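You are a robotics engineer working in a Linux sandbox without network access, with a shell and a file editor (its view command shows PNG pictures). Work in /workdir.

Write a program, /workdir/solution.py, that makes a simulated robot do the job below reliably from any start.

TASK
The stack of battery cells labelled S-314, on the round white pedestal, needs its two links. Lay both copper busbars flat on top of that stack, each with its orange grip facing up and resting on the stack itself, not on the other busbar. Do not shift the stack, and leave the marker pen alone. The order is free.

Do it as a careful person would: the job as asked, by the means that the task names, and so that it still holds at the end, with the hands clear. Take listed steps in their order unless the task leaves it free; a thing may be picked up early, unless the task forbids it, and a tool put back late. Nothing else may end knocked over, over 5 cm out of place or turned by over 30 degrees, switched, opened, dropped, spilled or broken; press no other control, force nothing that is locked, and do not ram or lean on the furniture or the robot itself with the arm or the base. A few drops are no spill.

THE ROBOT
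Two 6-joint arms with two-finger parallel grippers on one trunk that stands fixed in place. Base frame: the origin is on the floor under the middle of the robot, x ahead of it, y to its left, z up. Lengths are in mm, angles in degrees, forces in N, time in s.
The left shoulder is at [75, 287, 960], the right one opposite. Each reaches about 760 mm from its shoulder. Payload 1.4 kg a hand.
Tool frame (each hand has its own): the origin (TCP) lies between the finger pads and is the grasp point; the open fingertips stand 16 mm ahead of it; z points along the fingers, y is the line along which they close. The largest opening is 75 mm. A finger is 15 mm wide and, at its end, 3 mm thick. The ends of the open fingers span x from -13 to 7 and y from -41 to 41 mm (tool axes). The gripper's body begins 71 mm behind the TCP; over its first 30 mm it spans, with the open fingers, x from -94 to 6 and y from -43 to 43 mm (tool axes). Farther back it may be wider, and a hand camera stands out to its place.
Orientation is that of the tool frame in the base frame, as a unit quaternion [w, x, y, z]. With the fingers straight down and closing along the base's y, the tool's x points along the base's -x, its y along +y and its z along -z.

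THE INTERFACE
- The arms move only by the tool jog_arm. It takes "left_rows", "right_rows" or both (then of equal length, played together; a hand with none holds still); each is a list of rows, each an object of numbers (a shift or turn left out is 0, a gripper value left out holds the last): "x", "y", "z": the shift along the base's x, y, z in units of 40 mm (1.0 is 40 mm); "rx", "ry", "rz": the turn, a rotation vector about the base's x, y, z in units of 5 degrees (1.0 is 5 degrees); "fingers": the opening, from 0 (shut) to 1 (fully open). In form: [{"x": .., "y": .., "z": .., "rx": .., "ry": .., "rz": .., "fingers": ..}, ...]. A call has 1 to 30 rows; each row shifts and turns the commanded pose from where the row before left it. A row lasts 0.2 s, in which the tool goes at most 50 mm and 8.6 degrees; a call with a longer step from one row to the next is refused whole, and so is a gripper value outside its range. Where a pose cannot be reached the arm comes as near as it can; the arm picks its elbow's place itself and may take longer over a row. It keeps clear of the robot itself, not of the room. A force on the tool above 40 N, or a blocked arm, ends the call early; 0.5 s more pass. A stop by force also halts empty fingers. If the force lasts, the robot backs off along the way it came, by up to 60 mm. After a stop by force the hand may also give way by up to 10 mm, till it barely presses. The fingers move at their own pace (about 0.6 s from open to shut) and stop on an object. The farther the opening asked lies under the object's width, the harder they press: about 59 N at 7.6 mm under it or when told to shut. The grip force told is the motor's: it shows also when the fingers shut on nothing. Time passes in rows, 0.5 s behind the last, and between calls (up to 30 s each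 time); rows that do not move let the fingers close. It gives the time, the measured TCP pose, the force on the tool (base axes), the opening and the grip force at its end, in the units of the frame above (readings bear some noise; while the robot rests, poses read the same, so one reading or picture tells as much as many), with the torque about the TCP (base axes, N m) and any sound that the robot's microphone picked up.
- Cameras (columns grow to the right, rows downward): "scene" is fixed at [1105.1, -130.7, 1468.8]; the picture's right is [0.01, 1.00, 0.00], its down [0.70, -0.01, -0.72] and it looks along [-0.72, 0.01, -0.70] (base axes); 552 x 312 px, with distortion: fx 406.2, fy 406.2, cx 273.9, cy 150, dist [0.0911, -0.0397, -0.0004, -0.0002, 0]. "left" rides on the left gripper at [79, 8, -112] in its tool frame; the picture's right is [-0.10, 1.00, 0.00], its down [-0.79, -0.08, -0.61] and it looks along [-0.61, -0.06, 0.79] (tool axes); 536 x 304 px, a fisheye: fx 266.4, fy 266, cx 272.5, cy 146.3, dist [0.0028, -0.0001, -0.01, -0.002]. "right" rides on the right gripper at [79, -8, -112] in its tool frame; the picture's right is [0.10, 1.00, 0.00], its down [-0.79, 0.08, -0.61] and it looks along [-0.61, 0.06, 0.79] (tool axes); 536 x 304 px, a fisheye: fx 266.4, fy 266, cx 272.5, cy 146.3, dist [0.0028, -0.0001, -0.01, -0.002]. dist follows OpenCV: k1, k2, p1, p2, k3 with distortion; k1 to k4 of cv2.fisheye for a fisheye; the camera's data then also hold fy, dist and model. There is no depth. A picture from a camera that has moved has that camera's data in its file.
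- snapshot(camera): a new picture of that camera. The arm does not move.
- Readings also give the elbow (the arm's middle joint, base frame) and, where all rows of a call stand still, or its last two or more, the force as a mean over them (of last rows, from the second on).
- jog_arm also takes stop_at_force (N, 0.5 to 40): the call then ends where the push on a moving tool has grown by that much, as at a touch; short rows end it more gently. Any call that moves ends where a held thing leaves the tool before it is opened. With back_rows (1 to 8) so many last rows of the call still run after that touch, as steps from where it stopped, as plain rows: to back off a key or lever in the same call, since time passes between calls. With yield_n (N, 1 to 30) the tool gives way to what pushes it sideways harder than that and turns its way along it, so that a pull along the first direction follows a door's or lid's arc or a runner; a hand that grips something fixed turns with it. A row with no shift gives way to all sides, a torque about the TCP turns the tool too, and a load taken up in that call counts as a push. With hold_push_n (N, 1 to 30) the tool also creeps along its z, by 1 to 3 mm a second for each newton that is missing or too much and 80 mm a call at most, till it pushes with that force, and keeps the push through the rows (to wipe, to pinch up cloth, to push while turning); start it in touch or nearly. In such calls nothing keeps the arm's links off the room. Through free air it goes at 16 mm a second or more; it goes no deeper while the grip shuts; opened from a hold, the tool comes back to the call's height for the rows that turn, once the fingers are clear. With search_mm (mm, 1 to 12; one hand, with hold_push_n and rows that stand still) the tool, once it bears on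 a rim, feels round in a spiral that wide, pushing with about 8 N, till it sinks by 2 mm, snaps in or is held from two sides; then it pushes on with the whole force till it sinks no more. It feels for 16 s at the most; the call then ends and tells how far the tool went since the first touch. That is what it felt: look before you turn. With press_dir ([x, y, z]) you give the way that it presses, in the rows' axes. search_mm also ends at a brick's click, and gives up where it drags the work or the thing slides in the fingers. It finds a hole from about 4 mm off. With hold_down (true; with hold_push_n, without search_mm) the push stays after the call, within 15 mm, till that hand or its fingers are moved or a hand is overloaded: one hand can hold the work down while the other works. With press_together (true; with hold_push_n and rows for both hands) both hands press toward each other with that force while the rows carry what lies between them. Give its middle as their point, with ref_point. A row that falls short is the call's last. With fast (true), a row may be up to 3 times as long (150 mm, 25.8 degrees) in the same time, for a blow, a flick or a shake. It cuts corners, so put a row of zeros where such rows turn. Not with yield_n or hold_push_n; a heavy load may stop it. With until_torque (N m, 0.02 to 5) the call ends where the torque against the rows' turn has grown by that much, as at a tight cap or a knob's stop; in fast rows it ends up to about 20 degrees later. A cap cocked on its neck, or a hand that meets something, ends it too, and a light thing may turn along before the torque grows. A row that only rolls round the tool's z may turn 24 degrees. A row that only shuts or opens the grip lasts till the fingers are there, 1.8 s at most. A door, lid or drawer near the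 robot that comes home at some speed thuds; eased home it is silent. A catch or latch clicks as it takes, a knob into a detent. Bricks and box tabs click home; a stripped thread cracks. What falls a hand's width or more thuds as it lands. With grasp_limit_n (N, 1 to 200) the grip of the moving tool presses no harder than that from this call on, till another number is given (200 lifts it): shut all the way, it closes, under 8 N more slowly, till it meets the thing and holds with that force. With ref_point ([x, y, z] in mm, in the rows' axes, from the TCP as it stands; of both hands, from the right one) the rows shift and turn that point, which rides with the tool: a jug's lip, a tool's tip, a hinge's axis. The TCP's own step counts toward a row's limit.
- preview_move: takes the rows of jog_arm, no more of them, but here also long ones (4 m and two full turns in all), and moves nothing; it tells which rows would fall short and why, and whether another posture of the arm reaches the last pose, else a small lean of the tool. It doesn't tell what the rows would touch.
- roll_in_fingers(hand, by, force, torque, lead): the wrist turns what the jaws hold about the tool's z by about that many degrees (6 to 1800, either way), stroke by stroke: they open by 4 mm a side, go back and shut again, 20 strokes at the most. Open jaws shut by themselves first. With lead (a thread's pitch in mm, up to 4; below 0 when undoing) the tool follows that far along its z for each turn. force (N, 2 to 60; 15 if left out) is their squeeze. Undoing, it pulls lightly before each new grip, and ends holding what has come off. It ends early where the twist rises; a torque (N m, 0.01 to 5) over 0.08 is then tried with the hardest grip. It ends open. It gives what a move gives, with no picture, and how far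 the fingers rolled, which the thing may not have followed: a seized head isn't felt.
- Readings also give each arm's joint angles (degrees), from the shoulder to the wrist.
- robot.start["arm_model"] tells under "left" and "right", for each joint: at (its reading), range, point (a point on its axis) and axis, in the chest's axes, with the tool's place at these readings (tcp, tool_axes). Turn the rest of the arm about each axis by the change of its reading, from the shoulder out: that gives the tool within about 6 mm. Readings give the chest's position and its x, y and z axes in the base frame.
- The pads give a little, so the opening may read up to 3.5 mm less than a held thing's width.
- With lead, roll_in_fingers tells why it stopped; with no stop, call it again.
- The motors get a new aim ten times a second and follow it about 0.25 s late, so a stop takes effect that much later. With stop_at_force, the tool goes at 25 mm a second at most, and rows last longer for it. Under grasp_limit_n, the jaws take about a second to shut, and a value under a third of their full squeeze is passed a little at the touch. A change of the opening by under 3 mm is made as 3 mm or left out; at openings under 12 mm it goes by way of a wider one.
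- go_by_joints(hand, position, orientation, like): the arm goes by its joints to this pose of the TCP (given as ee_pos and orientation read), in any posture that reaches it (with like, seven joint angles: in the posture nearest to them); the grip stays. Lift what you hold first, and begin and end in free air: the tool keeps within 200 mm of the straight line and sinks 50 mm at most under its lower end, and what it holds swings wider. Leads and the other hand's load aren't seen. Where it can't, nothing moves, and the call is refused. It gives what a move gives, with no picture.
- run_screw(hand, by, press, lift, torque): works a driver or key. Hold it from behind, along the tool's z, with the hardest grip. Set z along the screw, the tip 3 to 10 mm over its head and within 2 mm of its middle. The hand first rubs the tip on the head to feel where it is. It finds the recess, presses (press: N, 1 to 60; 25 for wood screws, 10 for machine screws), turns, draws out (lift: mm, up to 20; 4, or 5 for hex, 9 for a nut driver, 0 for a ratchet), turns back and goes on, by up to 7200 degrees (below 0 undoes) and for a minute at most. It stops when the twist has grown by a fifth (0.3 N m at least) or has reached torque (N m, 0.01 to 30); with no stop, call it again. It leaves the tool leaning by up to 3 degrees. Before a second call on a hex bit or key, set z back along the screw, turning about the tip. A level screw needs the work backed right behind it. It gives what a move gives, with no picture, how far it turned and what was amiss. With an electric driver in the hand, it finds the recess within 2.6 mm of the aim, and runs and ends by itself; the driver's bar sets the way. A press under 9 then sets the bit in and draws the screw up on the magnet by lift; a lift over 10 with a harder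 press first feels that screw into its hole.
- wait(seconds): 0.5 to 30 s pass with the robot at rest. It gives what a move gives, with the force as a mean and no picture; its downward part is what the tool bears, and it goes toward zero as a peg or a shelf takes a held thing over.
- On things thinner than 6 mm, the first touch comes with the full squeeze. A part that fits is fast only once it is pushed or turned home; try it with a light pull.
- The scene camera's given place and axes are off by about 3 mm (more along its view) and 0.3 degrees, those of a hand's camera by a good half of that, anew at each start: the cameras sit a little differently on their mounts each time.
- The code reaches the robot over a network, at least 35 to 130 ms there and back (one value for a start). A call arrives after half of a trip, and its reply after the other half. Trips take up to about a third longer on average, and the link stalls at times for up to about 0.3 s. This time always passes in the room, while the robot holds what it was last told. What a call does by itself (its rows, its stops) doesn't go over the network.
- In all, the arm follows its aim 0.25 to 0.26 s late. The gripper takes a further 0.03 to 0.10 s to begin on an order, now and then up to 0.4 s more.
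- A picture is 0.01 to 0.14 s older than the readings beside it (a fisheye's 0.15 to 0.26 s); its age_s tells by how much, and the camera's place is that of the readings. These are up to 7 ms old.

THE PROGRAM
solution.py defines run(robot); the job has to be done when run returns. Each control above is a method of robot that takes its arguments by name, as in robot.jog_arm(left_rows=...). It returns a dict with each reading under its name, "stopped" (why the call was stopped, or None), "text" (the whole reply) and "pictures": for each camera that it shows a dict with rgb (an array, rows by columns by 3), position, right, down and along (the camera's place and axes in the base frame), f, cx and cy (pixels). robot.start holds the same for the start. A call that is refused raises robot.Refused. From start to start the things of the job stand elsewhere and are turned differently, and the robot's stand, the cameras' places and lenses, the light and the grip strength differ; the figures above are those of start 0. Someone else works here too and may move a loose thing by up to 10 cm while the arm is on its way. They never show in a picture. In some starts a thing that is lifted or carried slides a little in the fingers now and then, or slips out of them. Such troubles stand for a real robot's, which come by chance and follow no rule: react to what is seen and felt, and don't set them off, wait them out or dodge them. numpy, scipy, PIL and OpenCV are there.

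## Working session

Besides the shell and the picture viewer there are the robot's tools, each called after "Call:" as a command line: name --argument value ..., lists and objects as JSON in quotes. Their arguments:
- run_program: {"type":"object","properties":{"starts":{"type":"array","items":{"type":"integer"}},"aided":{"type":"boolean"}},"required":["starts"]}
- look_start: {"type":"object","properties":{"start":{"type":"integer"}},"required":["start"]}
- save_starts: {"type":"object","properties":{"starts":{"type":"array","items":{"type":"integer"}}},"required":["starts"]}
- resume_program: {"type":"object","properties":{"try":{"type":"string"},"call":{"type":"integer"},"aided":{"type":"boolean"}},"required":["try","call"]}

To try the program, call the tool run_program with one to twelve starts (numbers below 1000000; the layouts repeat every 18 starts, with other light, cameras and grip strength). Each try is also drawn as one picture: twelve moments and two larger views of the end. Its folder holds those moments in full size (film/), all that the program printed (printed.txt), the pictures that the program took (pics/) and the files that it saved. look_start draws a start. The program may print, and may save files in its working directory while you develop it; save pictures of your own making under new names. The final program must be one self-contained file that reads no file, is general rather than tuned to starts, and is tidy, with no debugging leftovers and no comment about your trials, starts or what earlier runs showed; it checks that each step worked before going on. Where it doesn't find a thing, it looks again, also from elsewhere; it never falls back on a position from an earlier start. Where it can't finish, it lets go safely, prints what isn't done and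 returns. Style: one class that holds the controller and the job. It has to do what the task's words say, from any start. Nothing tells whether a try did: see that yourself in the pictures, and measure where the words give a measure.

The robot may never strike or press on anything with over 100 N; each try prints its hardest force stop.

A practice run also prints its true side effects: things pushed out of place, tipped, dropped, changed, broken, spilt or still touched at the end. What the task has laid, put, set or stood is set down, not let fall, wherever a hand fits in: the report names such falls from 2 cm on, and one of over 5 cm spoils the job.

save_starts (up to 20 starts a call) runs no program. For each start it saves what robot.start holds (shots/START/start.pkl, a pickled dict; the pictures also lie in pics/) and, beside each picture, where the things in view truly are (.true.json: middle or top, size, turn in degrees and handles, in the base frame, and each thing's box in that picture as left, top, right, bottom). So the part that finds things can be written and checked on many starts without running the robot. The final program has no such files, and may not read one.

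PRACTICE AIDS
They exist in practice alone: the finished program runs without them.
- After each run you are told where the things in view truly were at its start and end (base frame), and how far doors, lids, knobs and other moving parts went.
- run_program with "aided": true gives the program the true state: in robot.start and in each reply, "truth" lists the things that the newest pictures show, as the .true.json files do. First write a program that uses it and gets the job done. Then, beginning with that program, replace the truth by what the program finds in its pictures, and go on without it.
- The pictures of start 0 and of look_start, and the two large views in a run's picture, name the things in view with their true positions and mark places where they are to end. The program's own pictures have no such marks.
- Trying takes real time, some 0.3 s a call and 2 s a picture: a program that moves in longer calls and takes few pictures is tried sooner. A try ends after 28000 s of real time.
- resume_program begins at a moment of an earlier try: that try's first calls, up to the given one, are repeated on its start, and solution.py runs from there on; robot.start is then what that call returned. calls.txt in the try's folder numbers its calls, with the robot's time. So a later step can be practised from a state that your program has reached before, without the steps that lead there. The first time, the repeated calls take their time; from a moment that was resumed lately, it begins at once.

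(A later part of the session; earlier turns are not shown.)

```bash
cd /workdir && cat src/2_vision.py
```

```text
def make_view(picture):
    """A picture with its camera model and a map of how orange each pixel is."""
    u, _, vt = np.linalg.svd(np.array([picture["right"], picture["down"], picture["along"]], float))
    rgb = np.ascontiguousarray(picture["rgb"])[..., :3]
    light = rgb.astype(np.float32)
    grey = light.mean(2)
    neutral = light[(grey > np.median(grey)) & (light.max(2) < 250)]
    if len(neutral) > 100:
        light /= np.median(neutral / neutral.mean(1, keepdims=True), 0)
    level = np.percentile(grey, 85)
    r, g, b = np.log(light + 0.06 * level).transpose(2, 0, 1)
    return Record(
        rgb=rgb, grey=grey, level=level, covered=np.zeros(grey.shape, bool),
        orange=np.minimum(r - b, 3 * np.minimum(r - g, g - b)), blue=b - r,
        position=np.array(picture["position"], float), axes=u @ vt,
        K=np.array([[picture["f"], 0, picture["cx"]], [0, picture.get("fy", picture["f"]), picture["cy"]], [0, 0, 1.0]]),
        dist=np.array(picture.get("dist", np.zeros(5)), float), fisheye=picture.get("model") == "fisheye")


def project(view, points):
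    """Pixels of points; those the lens cannot see land far outside the picture."""
    x, y, z = np.moveaxis((points - view.position) @ view.axes.T, -1, 0)
    k, radius = view.dist, np.hypot(x, y) + 1e-9
    angle = np.arctan2(radius, z)
    if view.fisheye:
        s = angle ** 2
        gain = angle * (1 + s * (k[0] + s * (k[1] + s * (k[2] + s * k[3])))) / radius
        u, v = x * gain, y * gain
    else:
        x, y = x / np.maximum(z, 1e-6), y / np.maximum(z, 1e-6)
        s = x * x + y * y
        gain = 1 + s * (k[0] + s * (k[1] + s * k[4]))
        u = x * gain + 2 * k[2] * x * y + k[3] * (s + 2 * x * x)
        v = y * gain + 2 * k[3] * x * y + k[2] * (s + 2 * y * y)
    pixels = np.stack([u * view.K[0, 0] + view.K[0, 2], v * view.K[1, 1] + view.K[1, 2]], -1)
    return np.where((angle < (1.35 if view.fisheye else 0.85))[..., None], pixels, -1e4)


def in_picture(view, pixels, border=0.0):
    height, width = view.grey.shape
    return np.all((pixels >= border) & (pixels <= np.array([width, height]) - 1 - border), -1)


def rays(view, pixels):
    undistort = cv2.fisheye.undistortPoints if view.fisheye else cv2.undistortPoints
    flat = undistort(np.asarray(pixels, float).reshape(-1, 1, 2), view.K, view.dist).reshape(-1, 2)
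    d = np.c_[flat, np.ones(len(flat))] @ view.axes
    return d / np.linalg.norm(d, axis=1, keepdims=True)


def on_plane(view, pixels, z):
    """Where the rays of these pixels meet the level plane z."""
    d = rays(view, pixels)
    return view.position + d * ((z - view.position[2]) / np.minimum(d[:, 2], -1e-3))[:, None]


def sample(view, image, points):
    """The image's values at a 2-D array of points, and which of them are in view."""
    pixels = project(view, points).astype(np.float32)
    values = cv2.remap(image.astype(np.float32), pixels, None, cv2.INTER_LINEAR, borderMode=cv2.BORDER_REPLICATE)
    return values, in_picture(view, pixels)


def is_hidden(view, point):
    covered, in_view = sample(view, view.covered, point[None, None])
    return covered.item() > 0 or not in_view.item()


def level_grid(centre, half, cell, z):
    steps = np.arange(-half, half + cell / 2, cell)
    x, y = np.meshgrid(centre[0] + steps, centre[1] + steps)
    return np.stack([x, y, np.full_like(x, z)], -1)


def outline_mask(view, points):
    """The pixels that the convex hull of these points covers."""
    mask = np.zeros(view.grey.shape, np.uint8)
    pixels = project(view, points)
    pixels = pixels[pixels[:, 0] > -1e3]
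    if len(pixels) > 2:
        cv2.fillConvexPoly(mask, cv2.convexHull(np.round(pixels).astype(np.int32)), 1)
    return mask > 0


def grow(mask, pixels):
    return cv2.dilate(mask.astype(np.uint8), np.ones((2 * pixels + 1,) * 2)) > 0


def minimise(residuals, x, steps, rounds):
    """Damped Gauss-Newton with finite differences; gives the solution and its cost."""
    r, damping = residuals(x), 1e-3
    for _ in range(rounds):
        J = np.stack([residuals(x + d) - r for d in np.diag(steps)], 1)
        H, g = J.T @ J, J.T @ r
        for _ in range(5):
            move = -np.linalg.solve(H + np.diag(damping * np.diag(H) + 1e-9), g)
            trial = residuals(x + move * steps)
            if trial @ trial < r @ r:
                x, r, damping = x + move * steps, trial, damping / 5
                break
            damping *= 8
        else:
            break
        if np.abs(move).max() < 0.2:
            break
    return x, float(r @ r)


def find_pedestal(view):
    """The middle of the pedestal: edges vote for it at the radii of its circles."""
    cell = 4.0
    grid = level_grid((700.0, 0.0), 700.0, cell, PEDESTAL_Z)
    image, seen = sample(view, np.log(view.grey + 10), grid)
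    image = cv2.GaussianBlur(image, (0, 0), 1.2)
    gx, gy = cv2.Sobel(image, cv2.CV_32F, 1, 0), cv2.Sobel(image, cv2.CV_32F, 0, 1)
    strength = np.hypot(gx, gy) * cv2.erode(seen.astype(np.uint8), np.ones((7, 7)))
    rows, cols = np.nonzero(strength > 0.12)
    normal = np.c_[gx[rows, cols], gy[rows, cols]] / strength[rows, cols, None]
    score = np.ones_like(image)
    for radius, signs in zip(PEDESTAL_RINGS, ((1,), (-1,), (1, -1))):
        votes = np.zeros_like(image)
        for sign in signs:
            at = np.round(np.c_[cols, rows] + sign * normal * radius / cell).astype(int)
            at = at[np.all((at >= 0) & (at < len(image)), 1)]
            np.add.at(votes, (at[:, 1], at[:, 0]), 1)
        score *= cv2.GaussianBlur(votes, (0, 0), 2.0) + 0.2
    best = np.unravel_index(np.argmax(score), score.shape)
    return grid[best] if score[best] > 5 else None


def stack_pattern(u, v, soft):
    """Brightness (0 to 1) of the stack's top: terminals, links and vents on black."""
    def patch(cu, cv, half_u, half_v):
        return 0.5 - 0.5 * np.tanh(np.maximum(np.abs(u - cu) - half_u, np.abs(v - cv) - half_v) / soft)
    patches = [(0, cv, 10.5, 6) for cv in (-40.5, -13.5, 13.5, 40.5)]
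    patches += [(-55.5, -27, 11, 23), (-55.5, 27, 11, 23), (55.5, 0, 11, 23), (55.5, -40.5, 11, 9.5), (55.5, 40.5, 11, 9.5)]
    return np.max([patch(*p) for p in patches], 0)


def stack_image(view):
    """Brightness for matching the stack's top, and the pixels that nothing covers."""
    return np.minimum(view.rgb.min(2), 0.8 * view.level).astype(np.float32), ~grow(view.orange > 0.3, 1) & ~view.covered


def fit_stack(view, p, yaw):
    """Refine the stack's place and turn; the result's score is a correlation."""
    image, uncovered = stack_image(view)
    u, v = np.meshgrid(np.arange(-70, 70.1, 2.0), np.arange(-50, 50.1, 2.0))
    flat = np.stack([u, v, 0 * u], -1)
    origin = np.array([p[0], p[1], STACK_Z])

    def points(x):
        return origin + [x[0], x[1], 0] + flat @ turn("Z", yaw + x[2]).T

    def normalised(a):
        a = a - a.mean()
        return a / (np.linalg.norm(a) + 1e-9)

    x, cost = np.zeros(3), 2.0
    for blur, soft in ((1.5, 4.0), (0.6, 2.0)):
        free, seen = sample(view, uncovered, points(x))
        use = seen & (free > 0.5)
        if use.mean() < 0.3:
            return None
        smooth, wanted = cv2.GaussianBlur(image, (0, 0), blur), normalised(stack_pattern(u, v, soft)[use])
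        x, cost = minimise(lambda x: normalised(sample(view, smooth, points(x))[0][use]) - wanted, x, np.full(3, 0.4), 12)
    return Record(p=np.array([p[0] + x[0], p[1] + x[1], STACK_Z]), yaw=wrap(yaw + x[2]), score=1 - cost / 2)


def find_stack(view, centre, radius):
    """Search a level picture of the top's height for the stack's pattern."""
    cell, half = 4.0, 22
    grid = level_grid(centre, radius + half * cell, cell, STACK_Z)
    image, uncovered = stack_image(view)
    image, seen = sample(view, cv2.GaussianBlur(image, (0, 0), 0.8), grid)
    seen = (seen & (sample(view, uncovered, grid)[0] > 0.5)).astype(np.float32)
    image = image / view.level * seen
    inner = grid[half:-half, half:-half]
    allowed = np.linalg.norm(inner[..., :2] - centre[:2], axis=-1) <= radius
    offsets = level_grid((0.0, 0.0), half * cell, cell, 0.0)
    found = []
    for yaw in range(0, 360, 6):
        u, v, _ = np.moveaxis(offsets @ turn("Z", yaw), -1, 0)
        inside = ((np.abs(u) < 72) & (np.abs(v) < 52)).astype(np.float32)
        pattern = stack_pattern(u, v, 3.5).astype(np.float32) * inside
        n, a, aa, b, bb, ab = (cv2.matchTemplate(i, k, cv2.TM_CCORR) for i, k in (
            (seen, inside), (image, inside), (image ** 2, inside), (seen, pattern), (seen, pattern ** 2), (image, pattern)))
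        n = np.maximum(n, 1)
        score = (ab - a * b / n) / np.sqrt(np.maximum((aa - a * a / n) * (bb - b * b / n), 0) + 1)
        score *= allowed * np.clip(n / inside.sum() / 0.6, 0, 1)
        best = np.unravel_index(np.argmax(score), score.shape)
        found.append((score[best], yaw, inner[best]))
    fits = [fit_stack(view, p, yaw) for _, yaw, p in sorted(found, key=lambda f: -f[0])[:5]]
    return max((f for f in fits if f is not None and f.score > 0.7), key=lambda f: f.score, default=None)


def stack_mask(view, stack):
    return outline_mask(view, stack.p + box(*STACK_HALF, PEDESTAL_Z - STACK_Z, 3) @ turn("Z", stack.yaw).T)


def find_pen(view, pedestal, stack):
    """A box round the marker pen: from its blue cap to where its blue end shows or may be hidden."""
    hidden = grow(stack_mask(view, stack), 3) | view.covered
    blue = cv2.GaussianBlur(view.blue, (0, 0), 0.7) * ~hidden
    count, labels = cv2.connectedComponents((blue > 0.4).astype(np.uint8))
    blobs = [on_plane(view, np.argwhere(labels == i)[:, ::-1], PEDESTAL_Z + PEN_HEIGHT / 2) for i in range(1, count)]
    blobs = [b for b in blobs if len(b) >= 12 and np.linalg.norm(b.mean(0) - pedestal) < PEDESTAL_RADIUS - 25]
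    if not blobs:
        return None
    blob = max(blobs, key=len)
    cap, top = blob.mean(0), PEDESTAL_Z + PEN_HEIGHT
    along, aside = bearing(np.linalg.svd(blob - cap, full_matrices=False)[2][0]), np.arange(-20, 21, 2)
    yaws = along + np.array([aside, aside + 180])
    ends = (cap + np.arange(90, 121, 2.0)[:, None, None] * direction(yaws.ravel()))
    values, in_view = sample(view, np.where(hidden, 0.2, blue), ends)
    score = np.where(in_view, values, 0.2).max(0).reshape(2, -1) - 0.002 * np.abs(aside)
    if np.ptp(score.max(1)) < 0.06:
        return Record(cap=cap, p=cap, yaw=along, half=(115.0, 14.0), top=top)
    yaw = yaws.flat[score.argmax()]
    return Record(cap=cap, p=cap + 45 * direction(yaw), yaw=yaw, half=(70.0, 11.0), top=top)


PLATE_SHAPE = box(*BAR_HALF, 0, TAB_HEIGHT)
GRIP_SHAPE = np.vstack([box(*GRIP_HALF - (0, 1.2), 0, BAR_HEIGHT - 1.5), box(*GRIP_HALF - (1.2, 0), 0, BAR_HEIGHT - 1.5),
                        box(*GRIP_HALF - 2.5, 0, BAR_HEIGHT)])


def bar_height(roll):
    return 2 * BAR_HALF[1] if roll % 180 else BAR_HEIGHT


def bar_shapes(roll):
    """The corners of the plate and of the grip, for a busbar that lies rolled by this angle."""
    return [(shape - BAR_HEIGHT / 2 * UP) @ turn("X", roll).T + bar_height(roll) / 2 * UP for shape in (PLATE_SHAPE, GRIP_SHAPE)]


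def bar_mask(view, bar):
    return np.any([outline_mask(view, bar.p + shape @ bar.R.T) for shape in bar_shapes(bar.roll)], 0)


def fit_bar(view, p, R, roll, slack, hidden, others=()):
    """Fit a busbar's outline to the orange pixels, starting from the pose p, R.

    slack tells how far each of three shifts and three turns (base axes) may
    be expected to go; zero holds it.  Pixels in hidden count only if orange,
    those of the other busbars not at all.
    """
    slack = np.asarray(slack, float)
    free = slack > 0
    size = view.K[0, 0] / np.linalg.norm(p - view.position)
    plate_shape, grip_shape = bar_shapes(roll)
    region = outline_mask(view, p + box(66, 34, -14, bar_height(roll) + 14) @ R.T)
    for other in others:
        region &= ~grow(bar_mask(view, other), int(np.ceil(2 * size)))
    core = view.orange[region & (view.orange > 0.6)]
    if len(core) < 60 * size ** 2:
        return None
    strength = np.percentile(core, 70)
    ahead = (p - view.position) / np.linalg.norm(p - view.position)
    side = np.cross(ahead, view.axes[1])
    side /= np.linalg.norm(side)
    facing = np.array([side, np.cross(ahead, side), ahead])
    grip_shows = abs(ahead @ R[:, 0]) < 0.8         # seen from an end, the tab mirrors the grip's colour

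    def flatten(vectors):
        c = vectors @ facing.T
        return (c[:, :2] / c[:, 2:] * view.K[0, 0]).astype(np.float32)

    def pose(x):
        full = np.zeros(6)
        full[free] = x
        return p + full[:3], from_rotation_vector(full[3:]) @ R

    def cover(corners, soft):
        hull = cv2.convexHull(flatten(corners - view.position))[:, 0]
        edge = np.roll(hull, -1, 0) - hull
        normal = edge[:, ::-1] * np.float32([1, -1]) / (np.linalg.norm(edge, axis=1, keepdims=True) + 1e-9)
        return 0.5 - 0.5 * np.tanh((normal @ spots.T - (normal * hull).sum(1)[:, None]).max(0) / soft)

    def differences(x, soft):
        at, axes = pose(x)
        grip = cover(at + grip_shape @ axes.T, soft)
        whole = np.maximum(grip, cover(at + plate_shape @ axes.T, soft))
        return np.r_[(whole - is_bar) * counts, (grip - is_grip) * counts * grip_shows]

    x = np.zeros(free.sum())
    for soft in (max(4 * size, 2.0), max(1.5 * size, 1.2), 0.8):
        stride = max(1, int(soft / 1.5), int(size / 1.2))
        rows, cols = (stride * i for i in np.nonzero(region[::stride, ::stride]))
        spots = flatten(rays(view, np.c_[cols, rows]))
        value = view.orange[rows, cols] / strength
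        is_bar, is_grip = np.clip((value - 0.08) / 0.2, 0, 1), np.clip((value - 0.5) / 0.3, 0, 1)
        counts = 1.0 - (hidden[rows, cols] & (is_bar < 0.5))
        prior = 2.0 * np.sqrt(size) / stride / slack[free]
        x, cost = minimise(lambda x: np.r_[differences(x, soft), prior * x], x, np.full(len(x), 0.2), 10)
    at, axes = pose(x)
    corners = at + np.vstack([plate_shape, grip_shape]) @ axes.T
    seen = (cover(corners, soft) * counts).sum() * stride ** 2 / cv2.contourArea(cv2.convexHull(flatten(corners - view.position)))
    return Record(p=at, R=axes, roll=roll, yaw=float(bearing(axes[:, 0])), seen=seen,
                  misfit=cost / max(is_bar.sum() + is_grip.sum(), 1.0))


def fit_any_roll(fit, likely, rolls):
    """The fit for the likely roll, unless that for another one is clearly better."""
    best = fit(likely)
    if best is None or best.misfit > 0.12:
        for bar in map(fit, (roll for roll in rolls if roll != likely)):
            if bar and (best is None or bar.misfit < best.misfit * (0.6 if best.roll == likely else 1)):
                best = bar
    return best


def margin_on_stack(stack, points):
    """How far inside the edge of the stack's top these points lie."""
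    return -box_distance(points, stack.p, stack.yaw, STACK_HALF, np.inf)


def locate_bar(view, p, R, roll, slack, hidden, others=()):
    """Fit a busbar that is expected near the pose p, R, also from the orange patches next to it."""
    middle = p + R[:, 2] * bar_height(roll) / 2
    distance = np.linalg.norm(middle - view.position)
    orange = view.orange > 0.8
    for other in others:
        orange &= ~grow(bar_mask(view, other), 1)
    _, _, stats, centres = cv2.connectedComponentsWithStats(orange.astype(np.uint8))
    centres = centres[1:][stats[1:, cv2.CC_STAT_AREA] > 150 * (view.K[0, 0] / distance) ** 2]
    shifts = []
    if len(centres):
        seen_at = view.position + distance * rays(view, centres) if slack[2] else on_plane(view, centres, middle[2])
        shifts = sorted((s for s in seen_at - middle if np.linalg.norm(s) < 2.5 * slack[0]), key=np.linalg.norm)[:2]
    best = None
    for shift in shifts + [np.zeros(3)]:
        bar = fit_bar(view, p + shift, R, roll, slack, hidden, others)
        if bar and np.linalg.norm(bar.p - p) < 2.5 * slack[0] and bar.misfit < (best.misfit if best else 0.5):
            best = bar
        if best and best.misfit < 0.15:
            break
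    return best


def find_bars(view, pedestal, stack):
    """The busbars on the stack and on the pedestal: orange pixels vote for a pose, which is then fitted.

    From afar, a busbar on its back looks like one that lies grip up.
    """
    probes = np.array([(x, y, 7, 1.0) for x in (-18, -6, 6, 18) for y in (-9, 0, 9)]
                      + [(x, y, 2, 1.0) for x in (-40, -30, 30, 40) for y in (-7, 7)]
                      + [(x, y, 7, -0.5) for x in (-36, -12, 12, 36) for y in (-22, 22)])
    top = outline_mask(view, stack.p + box(*STACK_HALF - 4, 0, 0) @ turn("Z", stack.yaw).T)
    hidden = {STACK_Z: view.covered, PEDESTAL_Z: stack_mask(view, stack) | view.covered}
    unexplained = np.clip(cv2.GaussianBlur(view.orange, (0, 0), 0.6) / 0.7, 0, 1.3) * ~view.covered

    def vote(z):
        image = unexplained * (top if z == STACK_Z else ~top)
        pixels = np.argwhere(image > 0.9)[:, ::-1]
        spots = on_plane(view, pixels, z + 7) if len(pixels) else np.zeros((0, 3))
        spots[:, 2] = z
        spots = spots[np.linalg.norm((spots - pedestal)[:, :2], axis=1) < PEDESTAL_RADIUS]
        spots, best = spots[::len(spots) // 500 + 1], None
        for R in turn("Z", np.arange(0, 180, 15.0)) if len(spots) else ():
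            score = sample(view, image, spots[:, None] + probes[:, :3] @ R.T)[0] @ probes[:, 3]
            if score.max() > (best.score if best else 6):
                best = Record(score=score.max(), p=spots[score.argmax()], R=R, roll=0)
        return best

    def fit(bar, others):
        return fit_any_roll(lambda roll: fit_bar(view, bar.p, bar.R, roll, (30, 30, 0, 0, 0, 60), hidden[bar.p[2]], others),
                            0, ROLLS[:3])

    bars = []
    for z in (STACK_Z,) * 2 + (PEDESTAL_Z,) * 4:
        seed = vote(z) if len(bars) < 2 else None
        if seed:
            bar = fit(seed, bars) or seed
            unexplained[grow(bar_mask(view, bar), 2)] = 0
            if bar is not seed and np.linalg.norm((bar.p - pedestal)[:2]) < PEDESTAL_RADIUS:
                bars.append(bar)
    for i in (0, 1, 0) if len(bars) == 2 else ():
        bars[i] = fit(bars[i], [bars[1 - i]]) or bars[i]
    return [bar for bar in bars if bar.misfit < 0.5]
```

```bash
cd /workdir && cat src/3_plan.py
```

```text
BAR_OUTLINE = np.array([(x, y, 0.0) for x in np.linspace(-1, 1, 7) * BAR_HALF[0] for y in (-BAR_HALF[1], BAR_HALF[1])])


def hand_outline(opening):
    """Points that outline the fingers, body, wrist and camera, in the tool frame."""
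    gap = opening / 2
    sections = (((7, -13), gap + 3, 16), ((7, -16), gap + 10, -15), ((7, -20), gap + 24, -50),
                ((6, -44, -94), 45, -71), ((6, -44, -94), 50, -120), ((-9, -79), 35, -190),
                ((50, 91), 22, -100), ((50, 91), 22, -124))
    return np.array([(x, side * y, z) for xs, y, z in sections for x in xs for side in (-1, 0, 1)], float)


def combinations(*options):
    return [grid.ravel() for grid in np.meshgrid(*(np.asarray(o, float) for o in options))]


def lack(value, wanted):
    """The square of what a value lacks."""
    return np.maximum(wanted - value, 0) ** 2


def same_place(a, b):
    return np.linalg.norm(a.p - b.p) < 7 and abs(wrap(a.yaw - b.yaw, 180)) < 7


def obstacles(world, but=None):
    things = [Record(p=world.stack.p, yaw=world.stack.yaw, half=STACK_HALF, top=TERMINAL_Z),
              Record(p=world.pedestal + HOUSING.offset, **vars(HOUSING))]
    things += [Record(p=b.p, yaw=b.yaw, half=BAR_HALF, top=b.p[2] + bar_height(b.roll)) for b in world.bars if b is not but]
    return things + ([world.pen] if world.pen else [])


def clearance(points, things, level=False):
    """The least distance of each set of points from the things; with level, as seen from above."""
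    distances = [box_distance(points, t.p, t.yaw, t.half, np.inf if level else t.top).min(-1) for t in things]
    return np.min(distances, 0) if things else np.full(points.shape[:-2], np.inf)


def strain(hand, p, R):
    """What tool poses cost the arm: infinite where it cannot take them."""
    q, stretch = inverse_kinematics(hand, p, R)
    possible = (stretch <= LONGEST_STRETCH) & np.all((q >= JOINT_LOW) & (q <= JOINT_HIGH), -1)
    return np.where(possible, (q[..., 4] ** 2 + q[..., 5] ** 2) / 700, np.inf), stretch


def within_reach(hand, p, R):
    """Lean the hand a few degrees farther forward about its fingertips, till the arm reaches."""
    leant = from_rotation_vector(np.outer(np.arange(7), direction(bearing(R[:, 2]) - 90))) @ R
    places = p + (R - leant) @ FINGERTIP
    i = np.argmin(np.maximum(inverse_kinematics(hand, places, leant)[1], LONGEST_STRETCH - 3))
    return places[i], leant[i]


def drawn_back(hand, p, R):
    """This pose, or the nearest one toward the shoulder that the arm takes with ease."""
    places = p - np.arange(0, 150, 5.0)[:, None] * direction(bearing(p - FOOT[hand]))
    return places[np.argmin(np.maximum(inverse_kinematics(hand, places, R[None])[1], LONGEST_STRETCH - 15))], R


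def grasp_poses(bar_p, heading, tilt, by_ends):
    """Tool poses with the fingertips on the tabs (by the ends) or beside the busbar."""
    R = lean(heading, tilt)
    return bar_p + by_ends * TAB_HEIGHT * UP - R @ FINGERTIP, R


def pose_cost(hand, p, R, opening, things):
    """What it costs to work in these poses, with regard to the arm's reach and the room round the hand."""
    effort, stretch = strain(hand, p, R)
    room = clearance(carried(hand_outline(opening), p, R), things)
    return np.where(room > -2, effort + 0.025 * lack(470, stretch) + 0.05 * lack(room, 25), np.inf)


def viewpoint(bar_p, heading, p, R):
    """Where the hand first looks at a busbar, and how much higher than usual it stays for its camera to see it."""
    raised = np.maximum(12 - (p - bar_p + R @ HAND_CAMERA)[..., 2], 0)
    return p - 50 * direction(heading) + (45 + raised)[..., None] * UP, raised


def working_tilts(bar):
    return (20, 32, 45, PEDESTAL_TILT) if bar.p[2] < STACK_Z else (45, 55) + LAYING_TILTS


def plan_grasp(world, bar, hand, by_ends):
    """The best way for this hand to take the busbar by the ends of its grip, or by its sides.

    An upturned one is taken near one end and well leaning, so that it can be stood on the other end.
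    """
    tilts = [tilt for tilt in working_tilts(bar) if tilt >= 45 or not bar.roll]
    backs = (0,) if by_ends else (28, 34) if bar.roll else (0, 14, 24, 34)
    flip, skew, tilt, back = combinations((0, 180), (0, -12, 12), tilts, backs)
    heading = bar.yaw + flip + 90 * by_ends + skew
    p, R = grasp_poses(bar.p - back[:, None] * direction(heading), heading, tilt, by_ends)
    cost = pose_cost(hand, p, R, OPENING[by_ends], obstacles(world, bar))
    cost += 2.5 * np.abs(skew) + 0.012 * back ** 2 + 0.015 * lack(tilt, 45) + (8 * (tilt > 45) if bar.p[2] < STACK_Z else 0)
    cost += strain(hand, viewpoint(bar.p, heading, p, R)[0], R)[0] / 4
    i = np.argmin(cost)
    return Record(cost=cost[i], bar=bar, hand=hand, by_ends=by_ends, heading=heading[i], p=p[i], R=R[i],
                  bar_R=turn("Z", bar.yaw + flip[i]), stroke=None)


def plan_push(world, bar, hand, topple):
    """The best stroke of this hand's shut fingers to topple a busbar from its side, or else to swing it toward the arm.

    A toppling stroke ends rising, as the fingers' friction would hold the busbar down.  The stroke's
    points are given as shifts from the pose with the fingertips at the busbar's middle.
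    """
    toward = bearing(bar.p - FOOT[hand])
    along, short, skew, tilt = combinations((0, -15, 15, -30, 30) if topple else (-34, 34), (0, 10, 20, 30),
                                            (0, -20, 20, -40, 40), working_tilts(bar))
    heading, side = toward + skew, np.full(len(along), bar.roll) if topple else wrap(toward - bar.yaw, 180) * along
    way = np.outer(np.sign(side), direction(bar.yaw + 90))
    middle = np.outer(along + 8 * np.cos(np.radians(heading - bar.yaw)), direction(bar.yaw)) + 5 * UP
    end = middle + (32 - short[:, None]) * way
    stroke = np.array([middle - 40 * way, end - 28 * way, end + 22 * topple * UP])
    p, R = grasp_poses(bar.p, heading, tilt, False)
    cost = np.max([pose_cost(hand, p + shift, R, 0.0, obstacles(world, bar)) for shift in stroke], 0)
    cost += strain(hand, viewpoint(bar.p, heading, p, R)[0], R)[0] / 4
    pulling = np.maximum(-np.sum(way * direction(heading), 1), 0)
    cost += 0.01 * along ** 2 + 0.05 * short ** 2 + 0.015 * lack(tilt, 45) + 0.5 * pulling * tilt + 50 * (not topple)
    cost[np.linalg.norm((bar.p + 70 * topple * way - world.pedestal)[:, :2], axis=1) > PEDESTAL_RADIUS - 20] = np.inf
    i = np.argmin(cost)
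    return Record(cost=cost[i], bar=bar, hand=hand, by_ends=None, heading=heading[i], p=p[i], R=R[i],
                  bar_R=bar.R, stroke=stroke[:, i])


def plan_ways(world, bar, hand):
    """This hand's ways to get on with a busbar, as it lies."""
    if bar.roll == 0:
        return [plan_grasp(world, bar, hand, by_ends) for by_ends in (True, False)]
    righting = plan_grasp(world, bar, hand, False) if bar.roll == 180 else plan_push(world, bar, hand, True)
    return [righting, plan_push(world, bar, hand, False)]


def nominal_hold(hand):
    """A busbar in the fingers as a grasp by the ends leaves it: its y points ahead."""
    p, R = grasp_poses(np.zeros(3), 90.0, 45.0, True)
    return Record(hand=hand, by_ends=True, p=-p @ R, R=R.T)


def settling(bar_R):
    """How a busbar that stands on an edge shifts when it is let go: its centre of mass sinks straight down."""
    return TAB_HEIGHT * bar_R[..., 2] * (1, 1, 0) - (np.abs(bar_R[..., 2, :2]) @ BAR_HALF)[..., None] * UP


def release_poses(hold, place, yaw, tilt):
    """Tool poses that set the held busbar down; it stands on an edge unless tilt is that of the grasp."""
    tipped = tilt - tilt_of(hold.R)
    angles = (yaw, tipped, 0) if hold.by_ends else (yaw, 0, -tipped)
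    bar_R = turn("ZXY", np.stack(np.broadcast_arrays(*angles), -1))
    R = bar_R @ hold.R.T
    return place - settling(bar_R) - R @ hold.p, R


def seating(stack, place, yaw):
    """How well busbars lie at these places: the leeway of each way to lie flat, and inside the top's edge.

    The ways are between the rows of terminals, along one row, and with just one end up on a row.
    """
    u = np.abs((place - stack.p) @ direction(stack.yaw))
    along, across = np.abs(direction(yaw - stack.yaw)[..., :2] * BAR_HALF).T
    inner, outer = TERMINAL_ROW
    ways = (inner - u - along - across, np.minimum(u - inner, outer - u),
            np.min([u + along - across - inner, u - along - across + inner, inner - u - 10], 0))
    return np.array(ways), margin_on_stack(stack, carried(BAR_OUTLINE, place, turn("Z", yaw))).min(-1)


def is_laid(world, bar):
    """Whether this busbar lies flat on the stack's top, and off the other one."""
    if bar.p[2] != STACK_Z or bar.roll or bar.misfit > 0.35:
        return False
    sight_line = bar.p - world.view.position
    places = bar.p + np.outer(np.array([CELL_Z, TERMINAL_Z, STACK_Z]) - STACK_Z, sight_line / sight_line[2])
    ways, margin = seating(world.stack, places, np.full(3, bar.yaw))
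    others = [t for t in obstacles(world, bar)[2:] if t.top > TERMINAL_Z]
    return (np.any((ways.diagonal() > -3) & (margin > -10))
            and clearance(carried(BAR_OUTLINE, bar.p, bar.R), others, level=True) > -1)


def bearing_height(stack, place, yaw):
    """The height at which the near edge of a busbar meets the stack's top."""
    edge = place + BAR_OUTLINE[::2] @ turn("Z", yaw).T
    u = np.abs((edge - stack.p) @ direction(stack.yaw))
    return TERMINAL_Z if np.any((u > TERMINAL_ROW[0]) & (u < TERMINAL_ROW[1])) else CELL_Z


def plan_slot(world, hold, offset):
    """Where on the stack the held busbar goes; a first one leaves room for the second on its near side.

    offset is by how much the arm's readings differ there from what the scene camera shows.
    """
    stack, laid = world.stack, [t for t in obstacles(world)[2:] if t.top > TERMINAL_Z]
    across, pitch = bearing(stack.p - FOOT[hold.hand]) - 90, 2.5
    grid = np.meshgrid(across + wrap(stack.yaw - across, 5) + np.arange(-45, 46, 5), np.arange(-65, 50, pitch),
                       np.arange(-36, 37, 4), indexing="ij")
    yaw, ahead, aside = (values.ravel() for values in grid)
    place = stack.p + ahead[:, None] * direction(yaw + 90) + aside[:, None] * direction(yaw)
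    ways, margin = seating(stack, place, yaw)
    gap = clearance(carried(BAR_OUTLINE, place, turn("Z", yaw)), laid, level=True)
    footing = (0.4 * lack(ways, 8) + [[0], [1], [6]]).min(0) + 0.06 * lack(margin, 14) + 0.15 * lack(gap, 16)
    footing += 0.001 * (ahead ** 2 + aside ** 2)
    usable = np.flatnonzero((margin > -10) & (gap > 3) & (footing < footing.min() + 60))
    cost, tilts = np.full(len(yaw), np.inf), np.zeros(len(yaw))
    for tilt in LAYING_TILTS if len(usable) else ():
        effort, stretch = strain(hold.hand, *release_poses(hold, place[usable] + offset.p, yaw[usable] + offset.yaw, tilt))
        points = carried(hand_outline(60.0), *release_poses(hold, place[usable], yaw[usable], tilt))
        total = footing[usable] + effort + 0.015 * lack(485, stretch) + 0.02 * lack(24, abs(tilt - tilt_of(hold.R)))
        total += 0.1 * lack(clearance(points[:, -12:], obstacles(world)[:1]), 32) + 0.2 * lack(clearance(points, laid), 8)
        better = total < cost[usable]
        cost[usable[better]], tilts[usable[better]] = total[better], tilt
    if not laid:
        cost = cost.reshape(grid[0].shape)
        line_best, second = cost.min(2), np.full(cost.shape[:2], 200.0)
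        for lines in range(13, 36):
            squeeze = 0.15 * lack(lines * pitch - 2 * BAR_HALF[1], 16)
            second[:, lines:] = np.minimum(second[:, lines:], line_best[:, :-lines] + squeeze)
        cost = (cost + second[..., None]).ravel()
    i = np.argmin(cost)
    return Record(cost=cost[i], p=np.r_[place[i, :2], bearing_height(stack, place[i], yaw[i])], yaw=yaw[i], tilt=tilts[i])


def plan_spot(world, hold, layer, near):
    """A free place in view on the pedestal from which the laying hand can take the held busbar by its ends."""
    steps = np.arange(-300, 301, 20)
    x, y, yaw = combinations(steps, steps, np.arange(0, 360, 12))
    place = world.pedestal + np.c_[x, y, 0 * x]
    tilt = tilt_of(hold.R) - OVERTURN if hold.roll else min(tilt_of(hold.R), PEDESTAL_TILT)
    cost = strain(hold.hand, *release_poses(hold, place, yaw, tilt))[0] + 0.01 * lack(PEDESTAL_RADIUS - np.hypot(x, y), 110)
    keep = np.isfinite(cost) & (np.hypot(x, y) < PEDESTAL_RADIUS - 60)
    if not keep.any():
        return Record(cost=np.inf)
    place, yaw, things = place[keep], yaw[keep], obstacles(world)
    cost = pose_cost(hold.hand, *release_poses(hold, place, yaw, tilt), OPENING[hold.by_ends], things) + cost[keep] / 2
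    lies = place + 30 * (hold.roll != 0) * direction(yaw)       # one that is stood on its end falls toward the hand
    retaking = [pose_cost(layer, *grasp_poses(lies, yaw + side, 45.0, True), OPENING[True], things) for side in (-90, 90)]
    cost += np.minimum(np.min(retaking, 0), 100)
    for old in world.failures:
        cost += 10 * (np.linalg.norm(lies - old.bar.p, axis=1) < 60) * (np.abs(wrap(yaw - old.bar.yaw, 180)) < 20)
    room = clearance(carried(BAR_OUTLINE, lies, turn("Z", yaw)), things, level=True)
    cost += np.where(room > 15, 0.02 * lack(room, 65), np.inf) + 0.01 * lack(PEDESTAL_RADIUS - np.linalg.norm(lies - world.pedestal, axis=1), 90)
    around = carried(BAR_OUTLINE * (1.4, 2.6, 1), lies, turn("Z", yaw))
    behind_stack, in_view = sample(world.view, stack_mask(world.view, world.stack), around)
    cost += 40 * np.maximum(behind_stack, ~in_view).mean(1)
    cost += 0.02 * np.linalg.norm(place - near, axis=1) + 0.02 * np.linalg.norm(place - world.stack.p, axis=1)
    i = np.argmin(cost)
    return Record(cost=cost[i], p=place[i], yaw=yaw[i], tilt=tilt)


def route(hand, start, goal, outline, things, headroom, lowest):
    """Poses from start to goal, as low as clears the things on the way.

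    Seen from above the way is straight, unless the hand turns so far that the joints have to lead.
    """
    (p0, R0), (p1, R1) = start, goal
    spin = rotation_vector(R1 @ R0.T)
    count = int(max(np.linalg.norm((p1 - p0)[:2]) / 20, np.linalg.norm(spin) / 5)) + 2
    part = np.linspace(0, 1, count)[:, None]
    p, R = p0 + part * (p1 - p0), from_rotation_vector(part * spin) @ R0
    if np.linalg.norm(spin) > 100:
        q0, q1 = (inverse_kinematics(hand, *pose)[0] for pose in (start, goal))
        p, R = map(np.array, zip(*(forward_kinematics(hand, q) for q in q0 + part * (q1 - q0))))
    points = carried(outline, 0 * p, R)
    ground = np.full(points.shape[:-1], PEDESTAL_Z)
    for t in things:
        near = box_distance(points + p[:, None], t.p, t.yaw, t.half, np.inf) < 22
        ground[near] = np.maximum(ground[near], t.top)
    height = np.maximum((ground + headroom - points[..., 2]).max(1), lowest)
    height[[0, -1]] = np.maximum(height, p[:, 2])[[0, -1]]
    apart = np.abs(np.arange(count)[:, None] - np.arange(count))
    p[:, 2] = (height - 22 * np.maximum(apart - 1, 0)).max(1)
    return list(zip(p, R))
```

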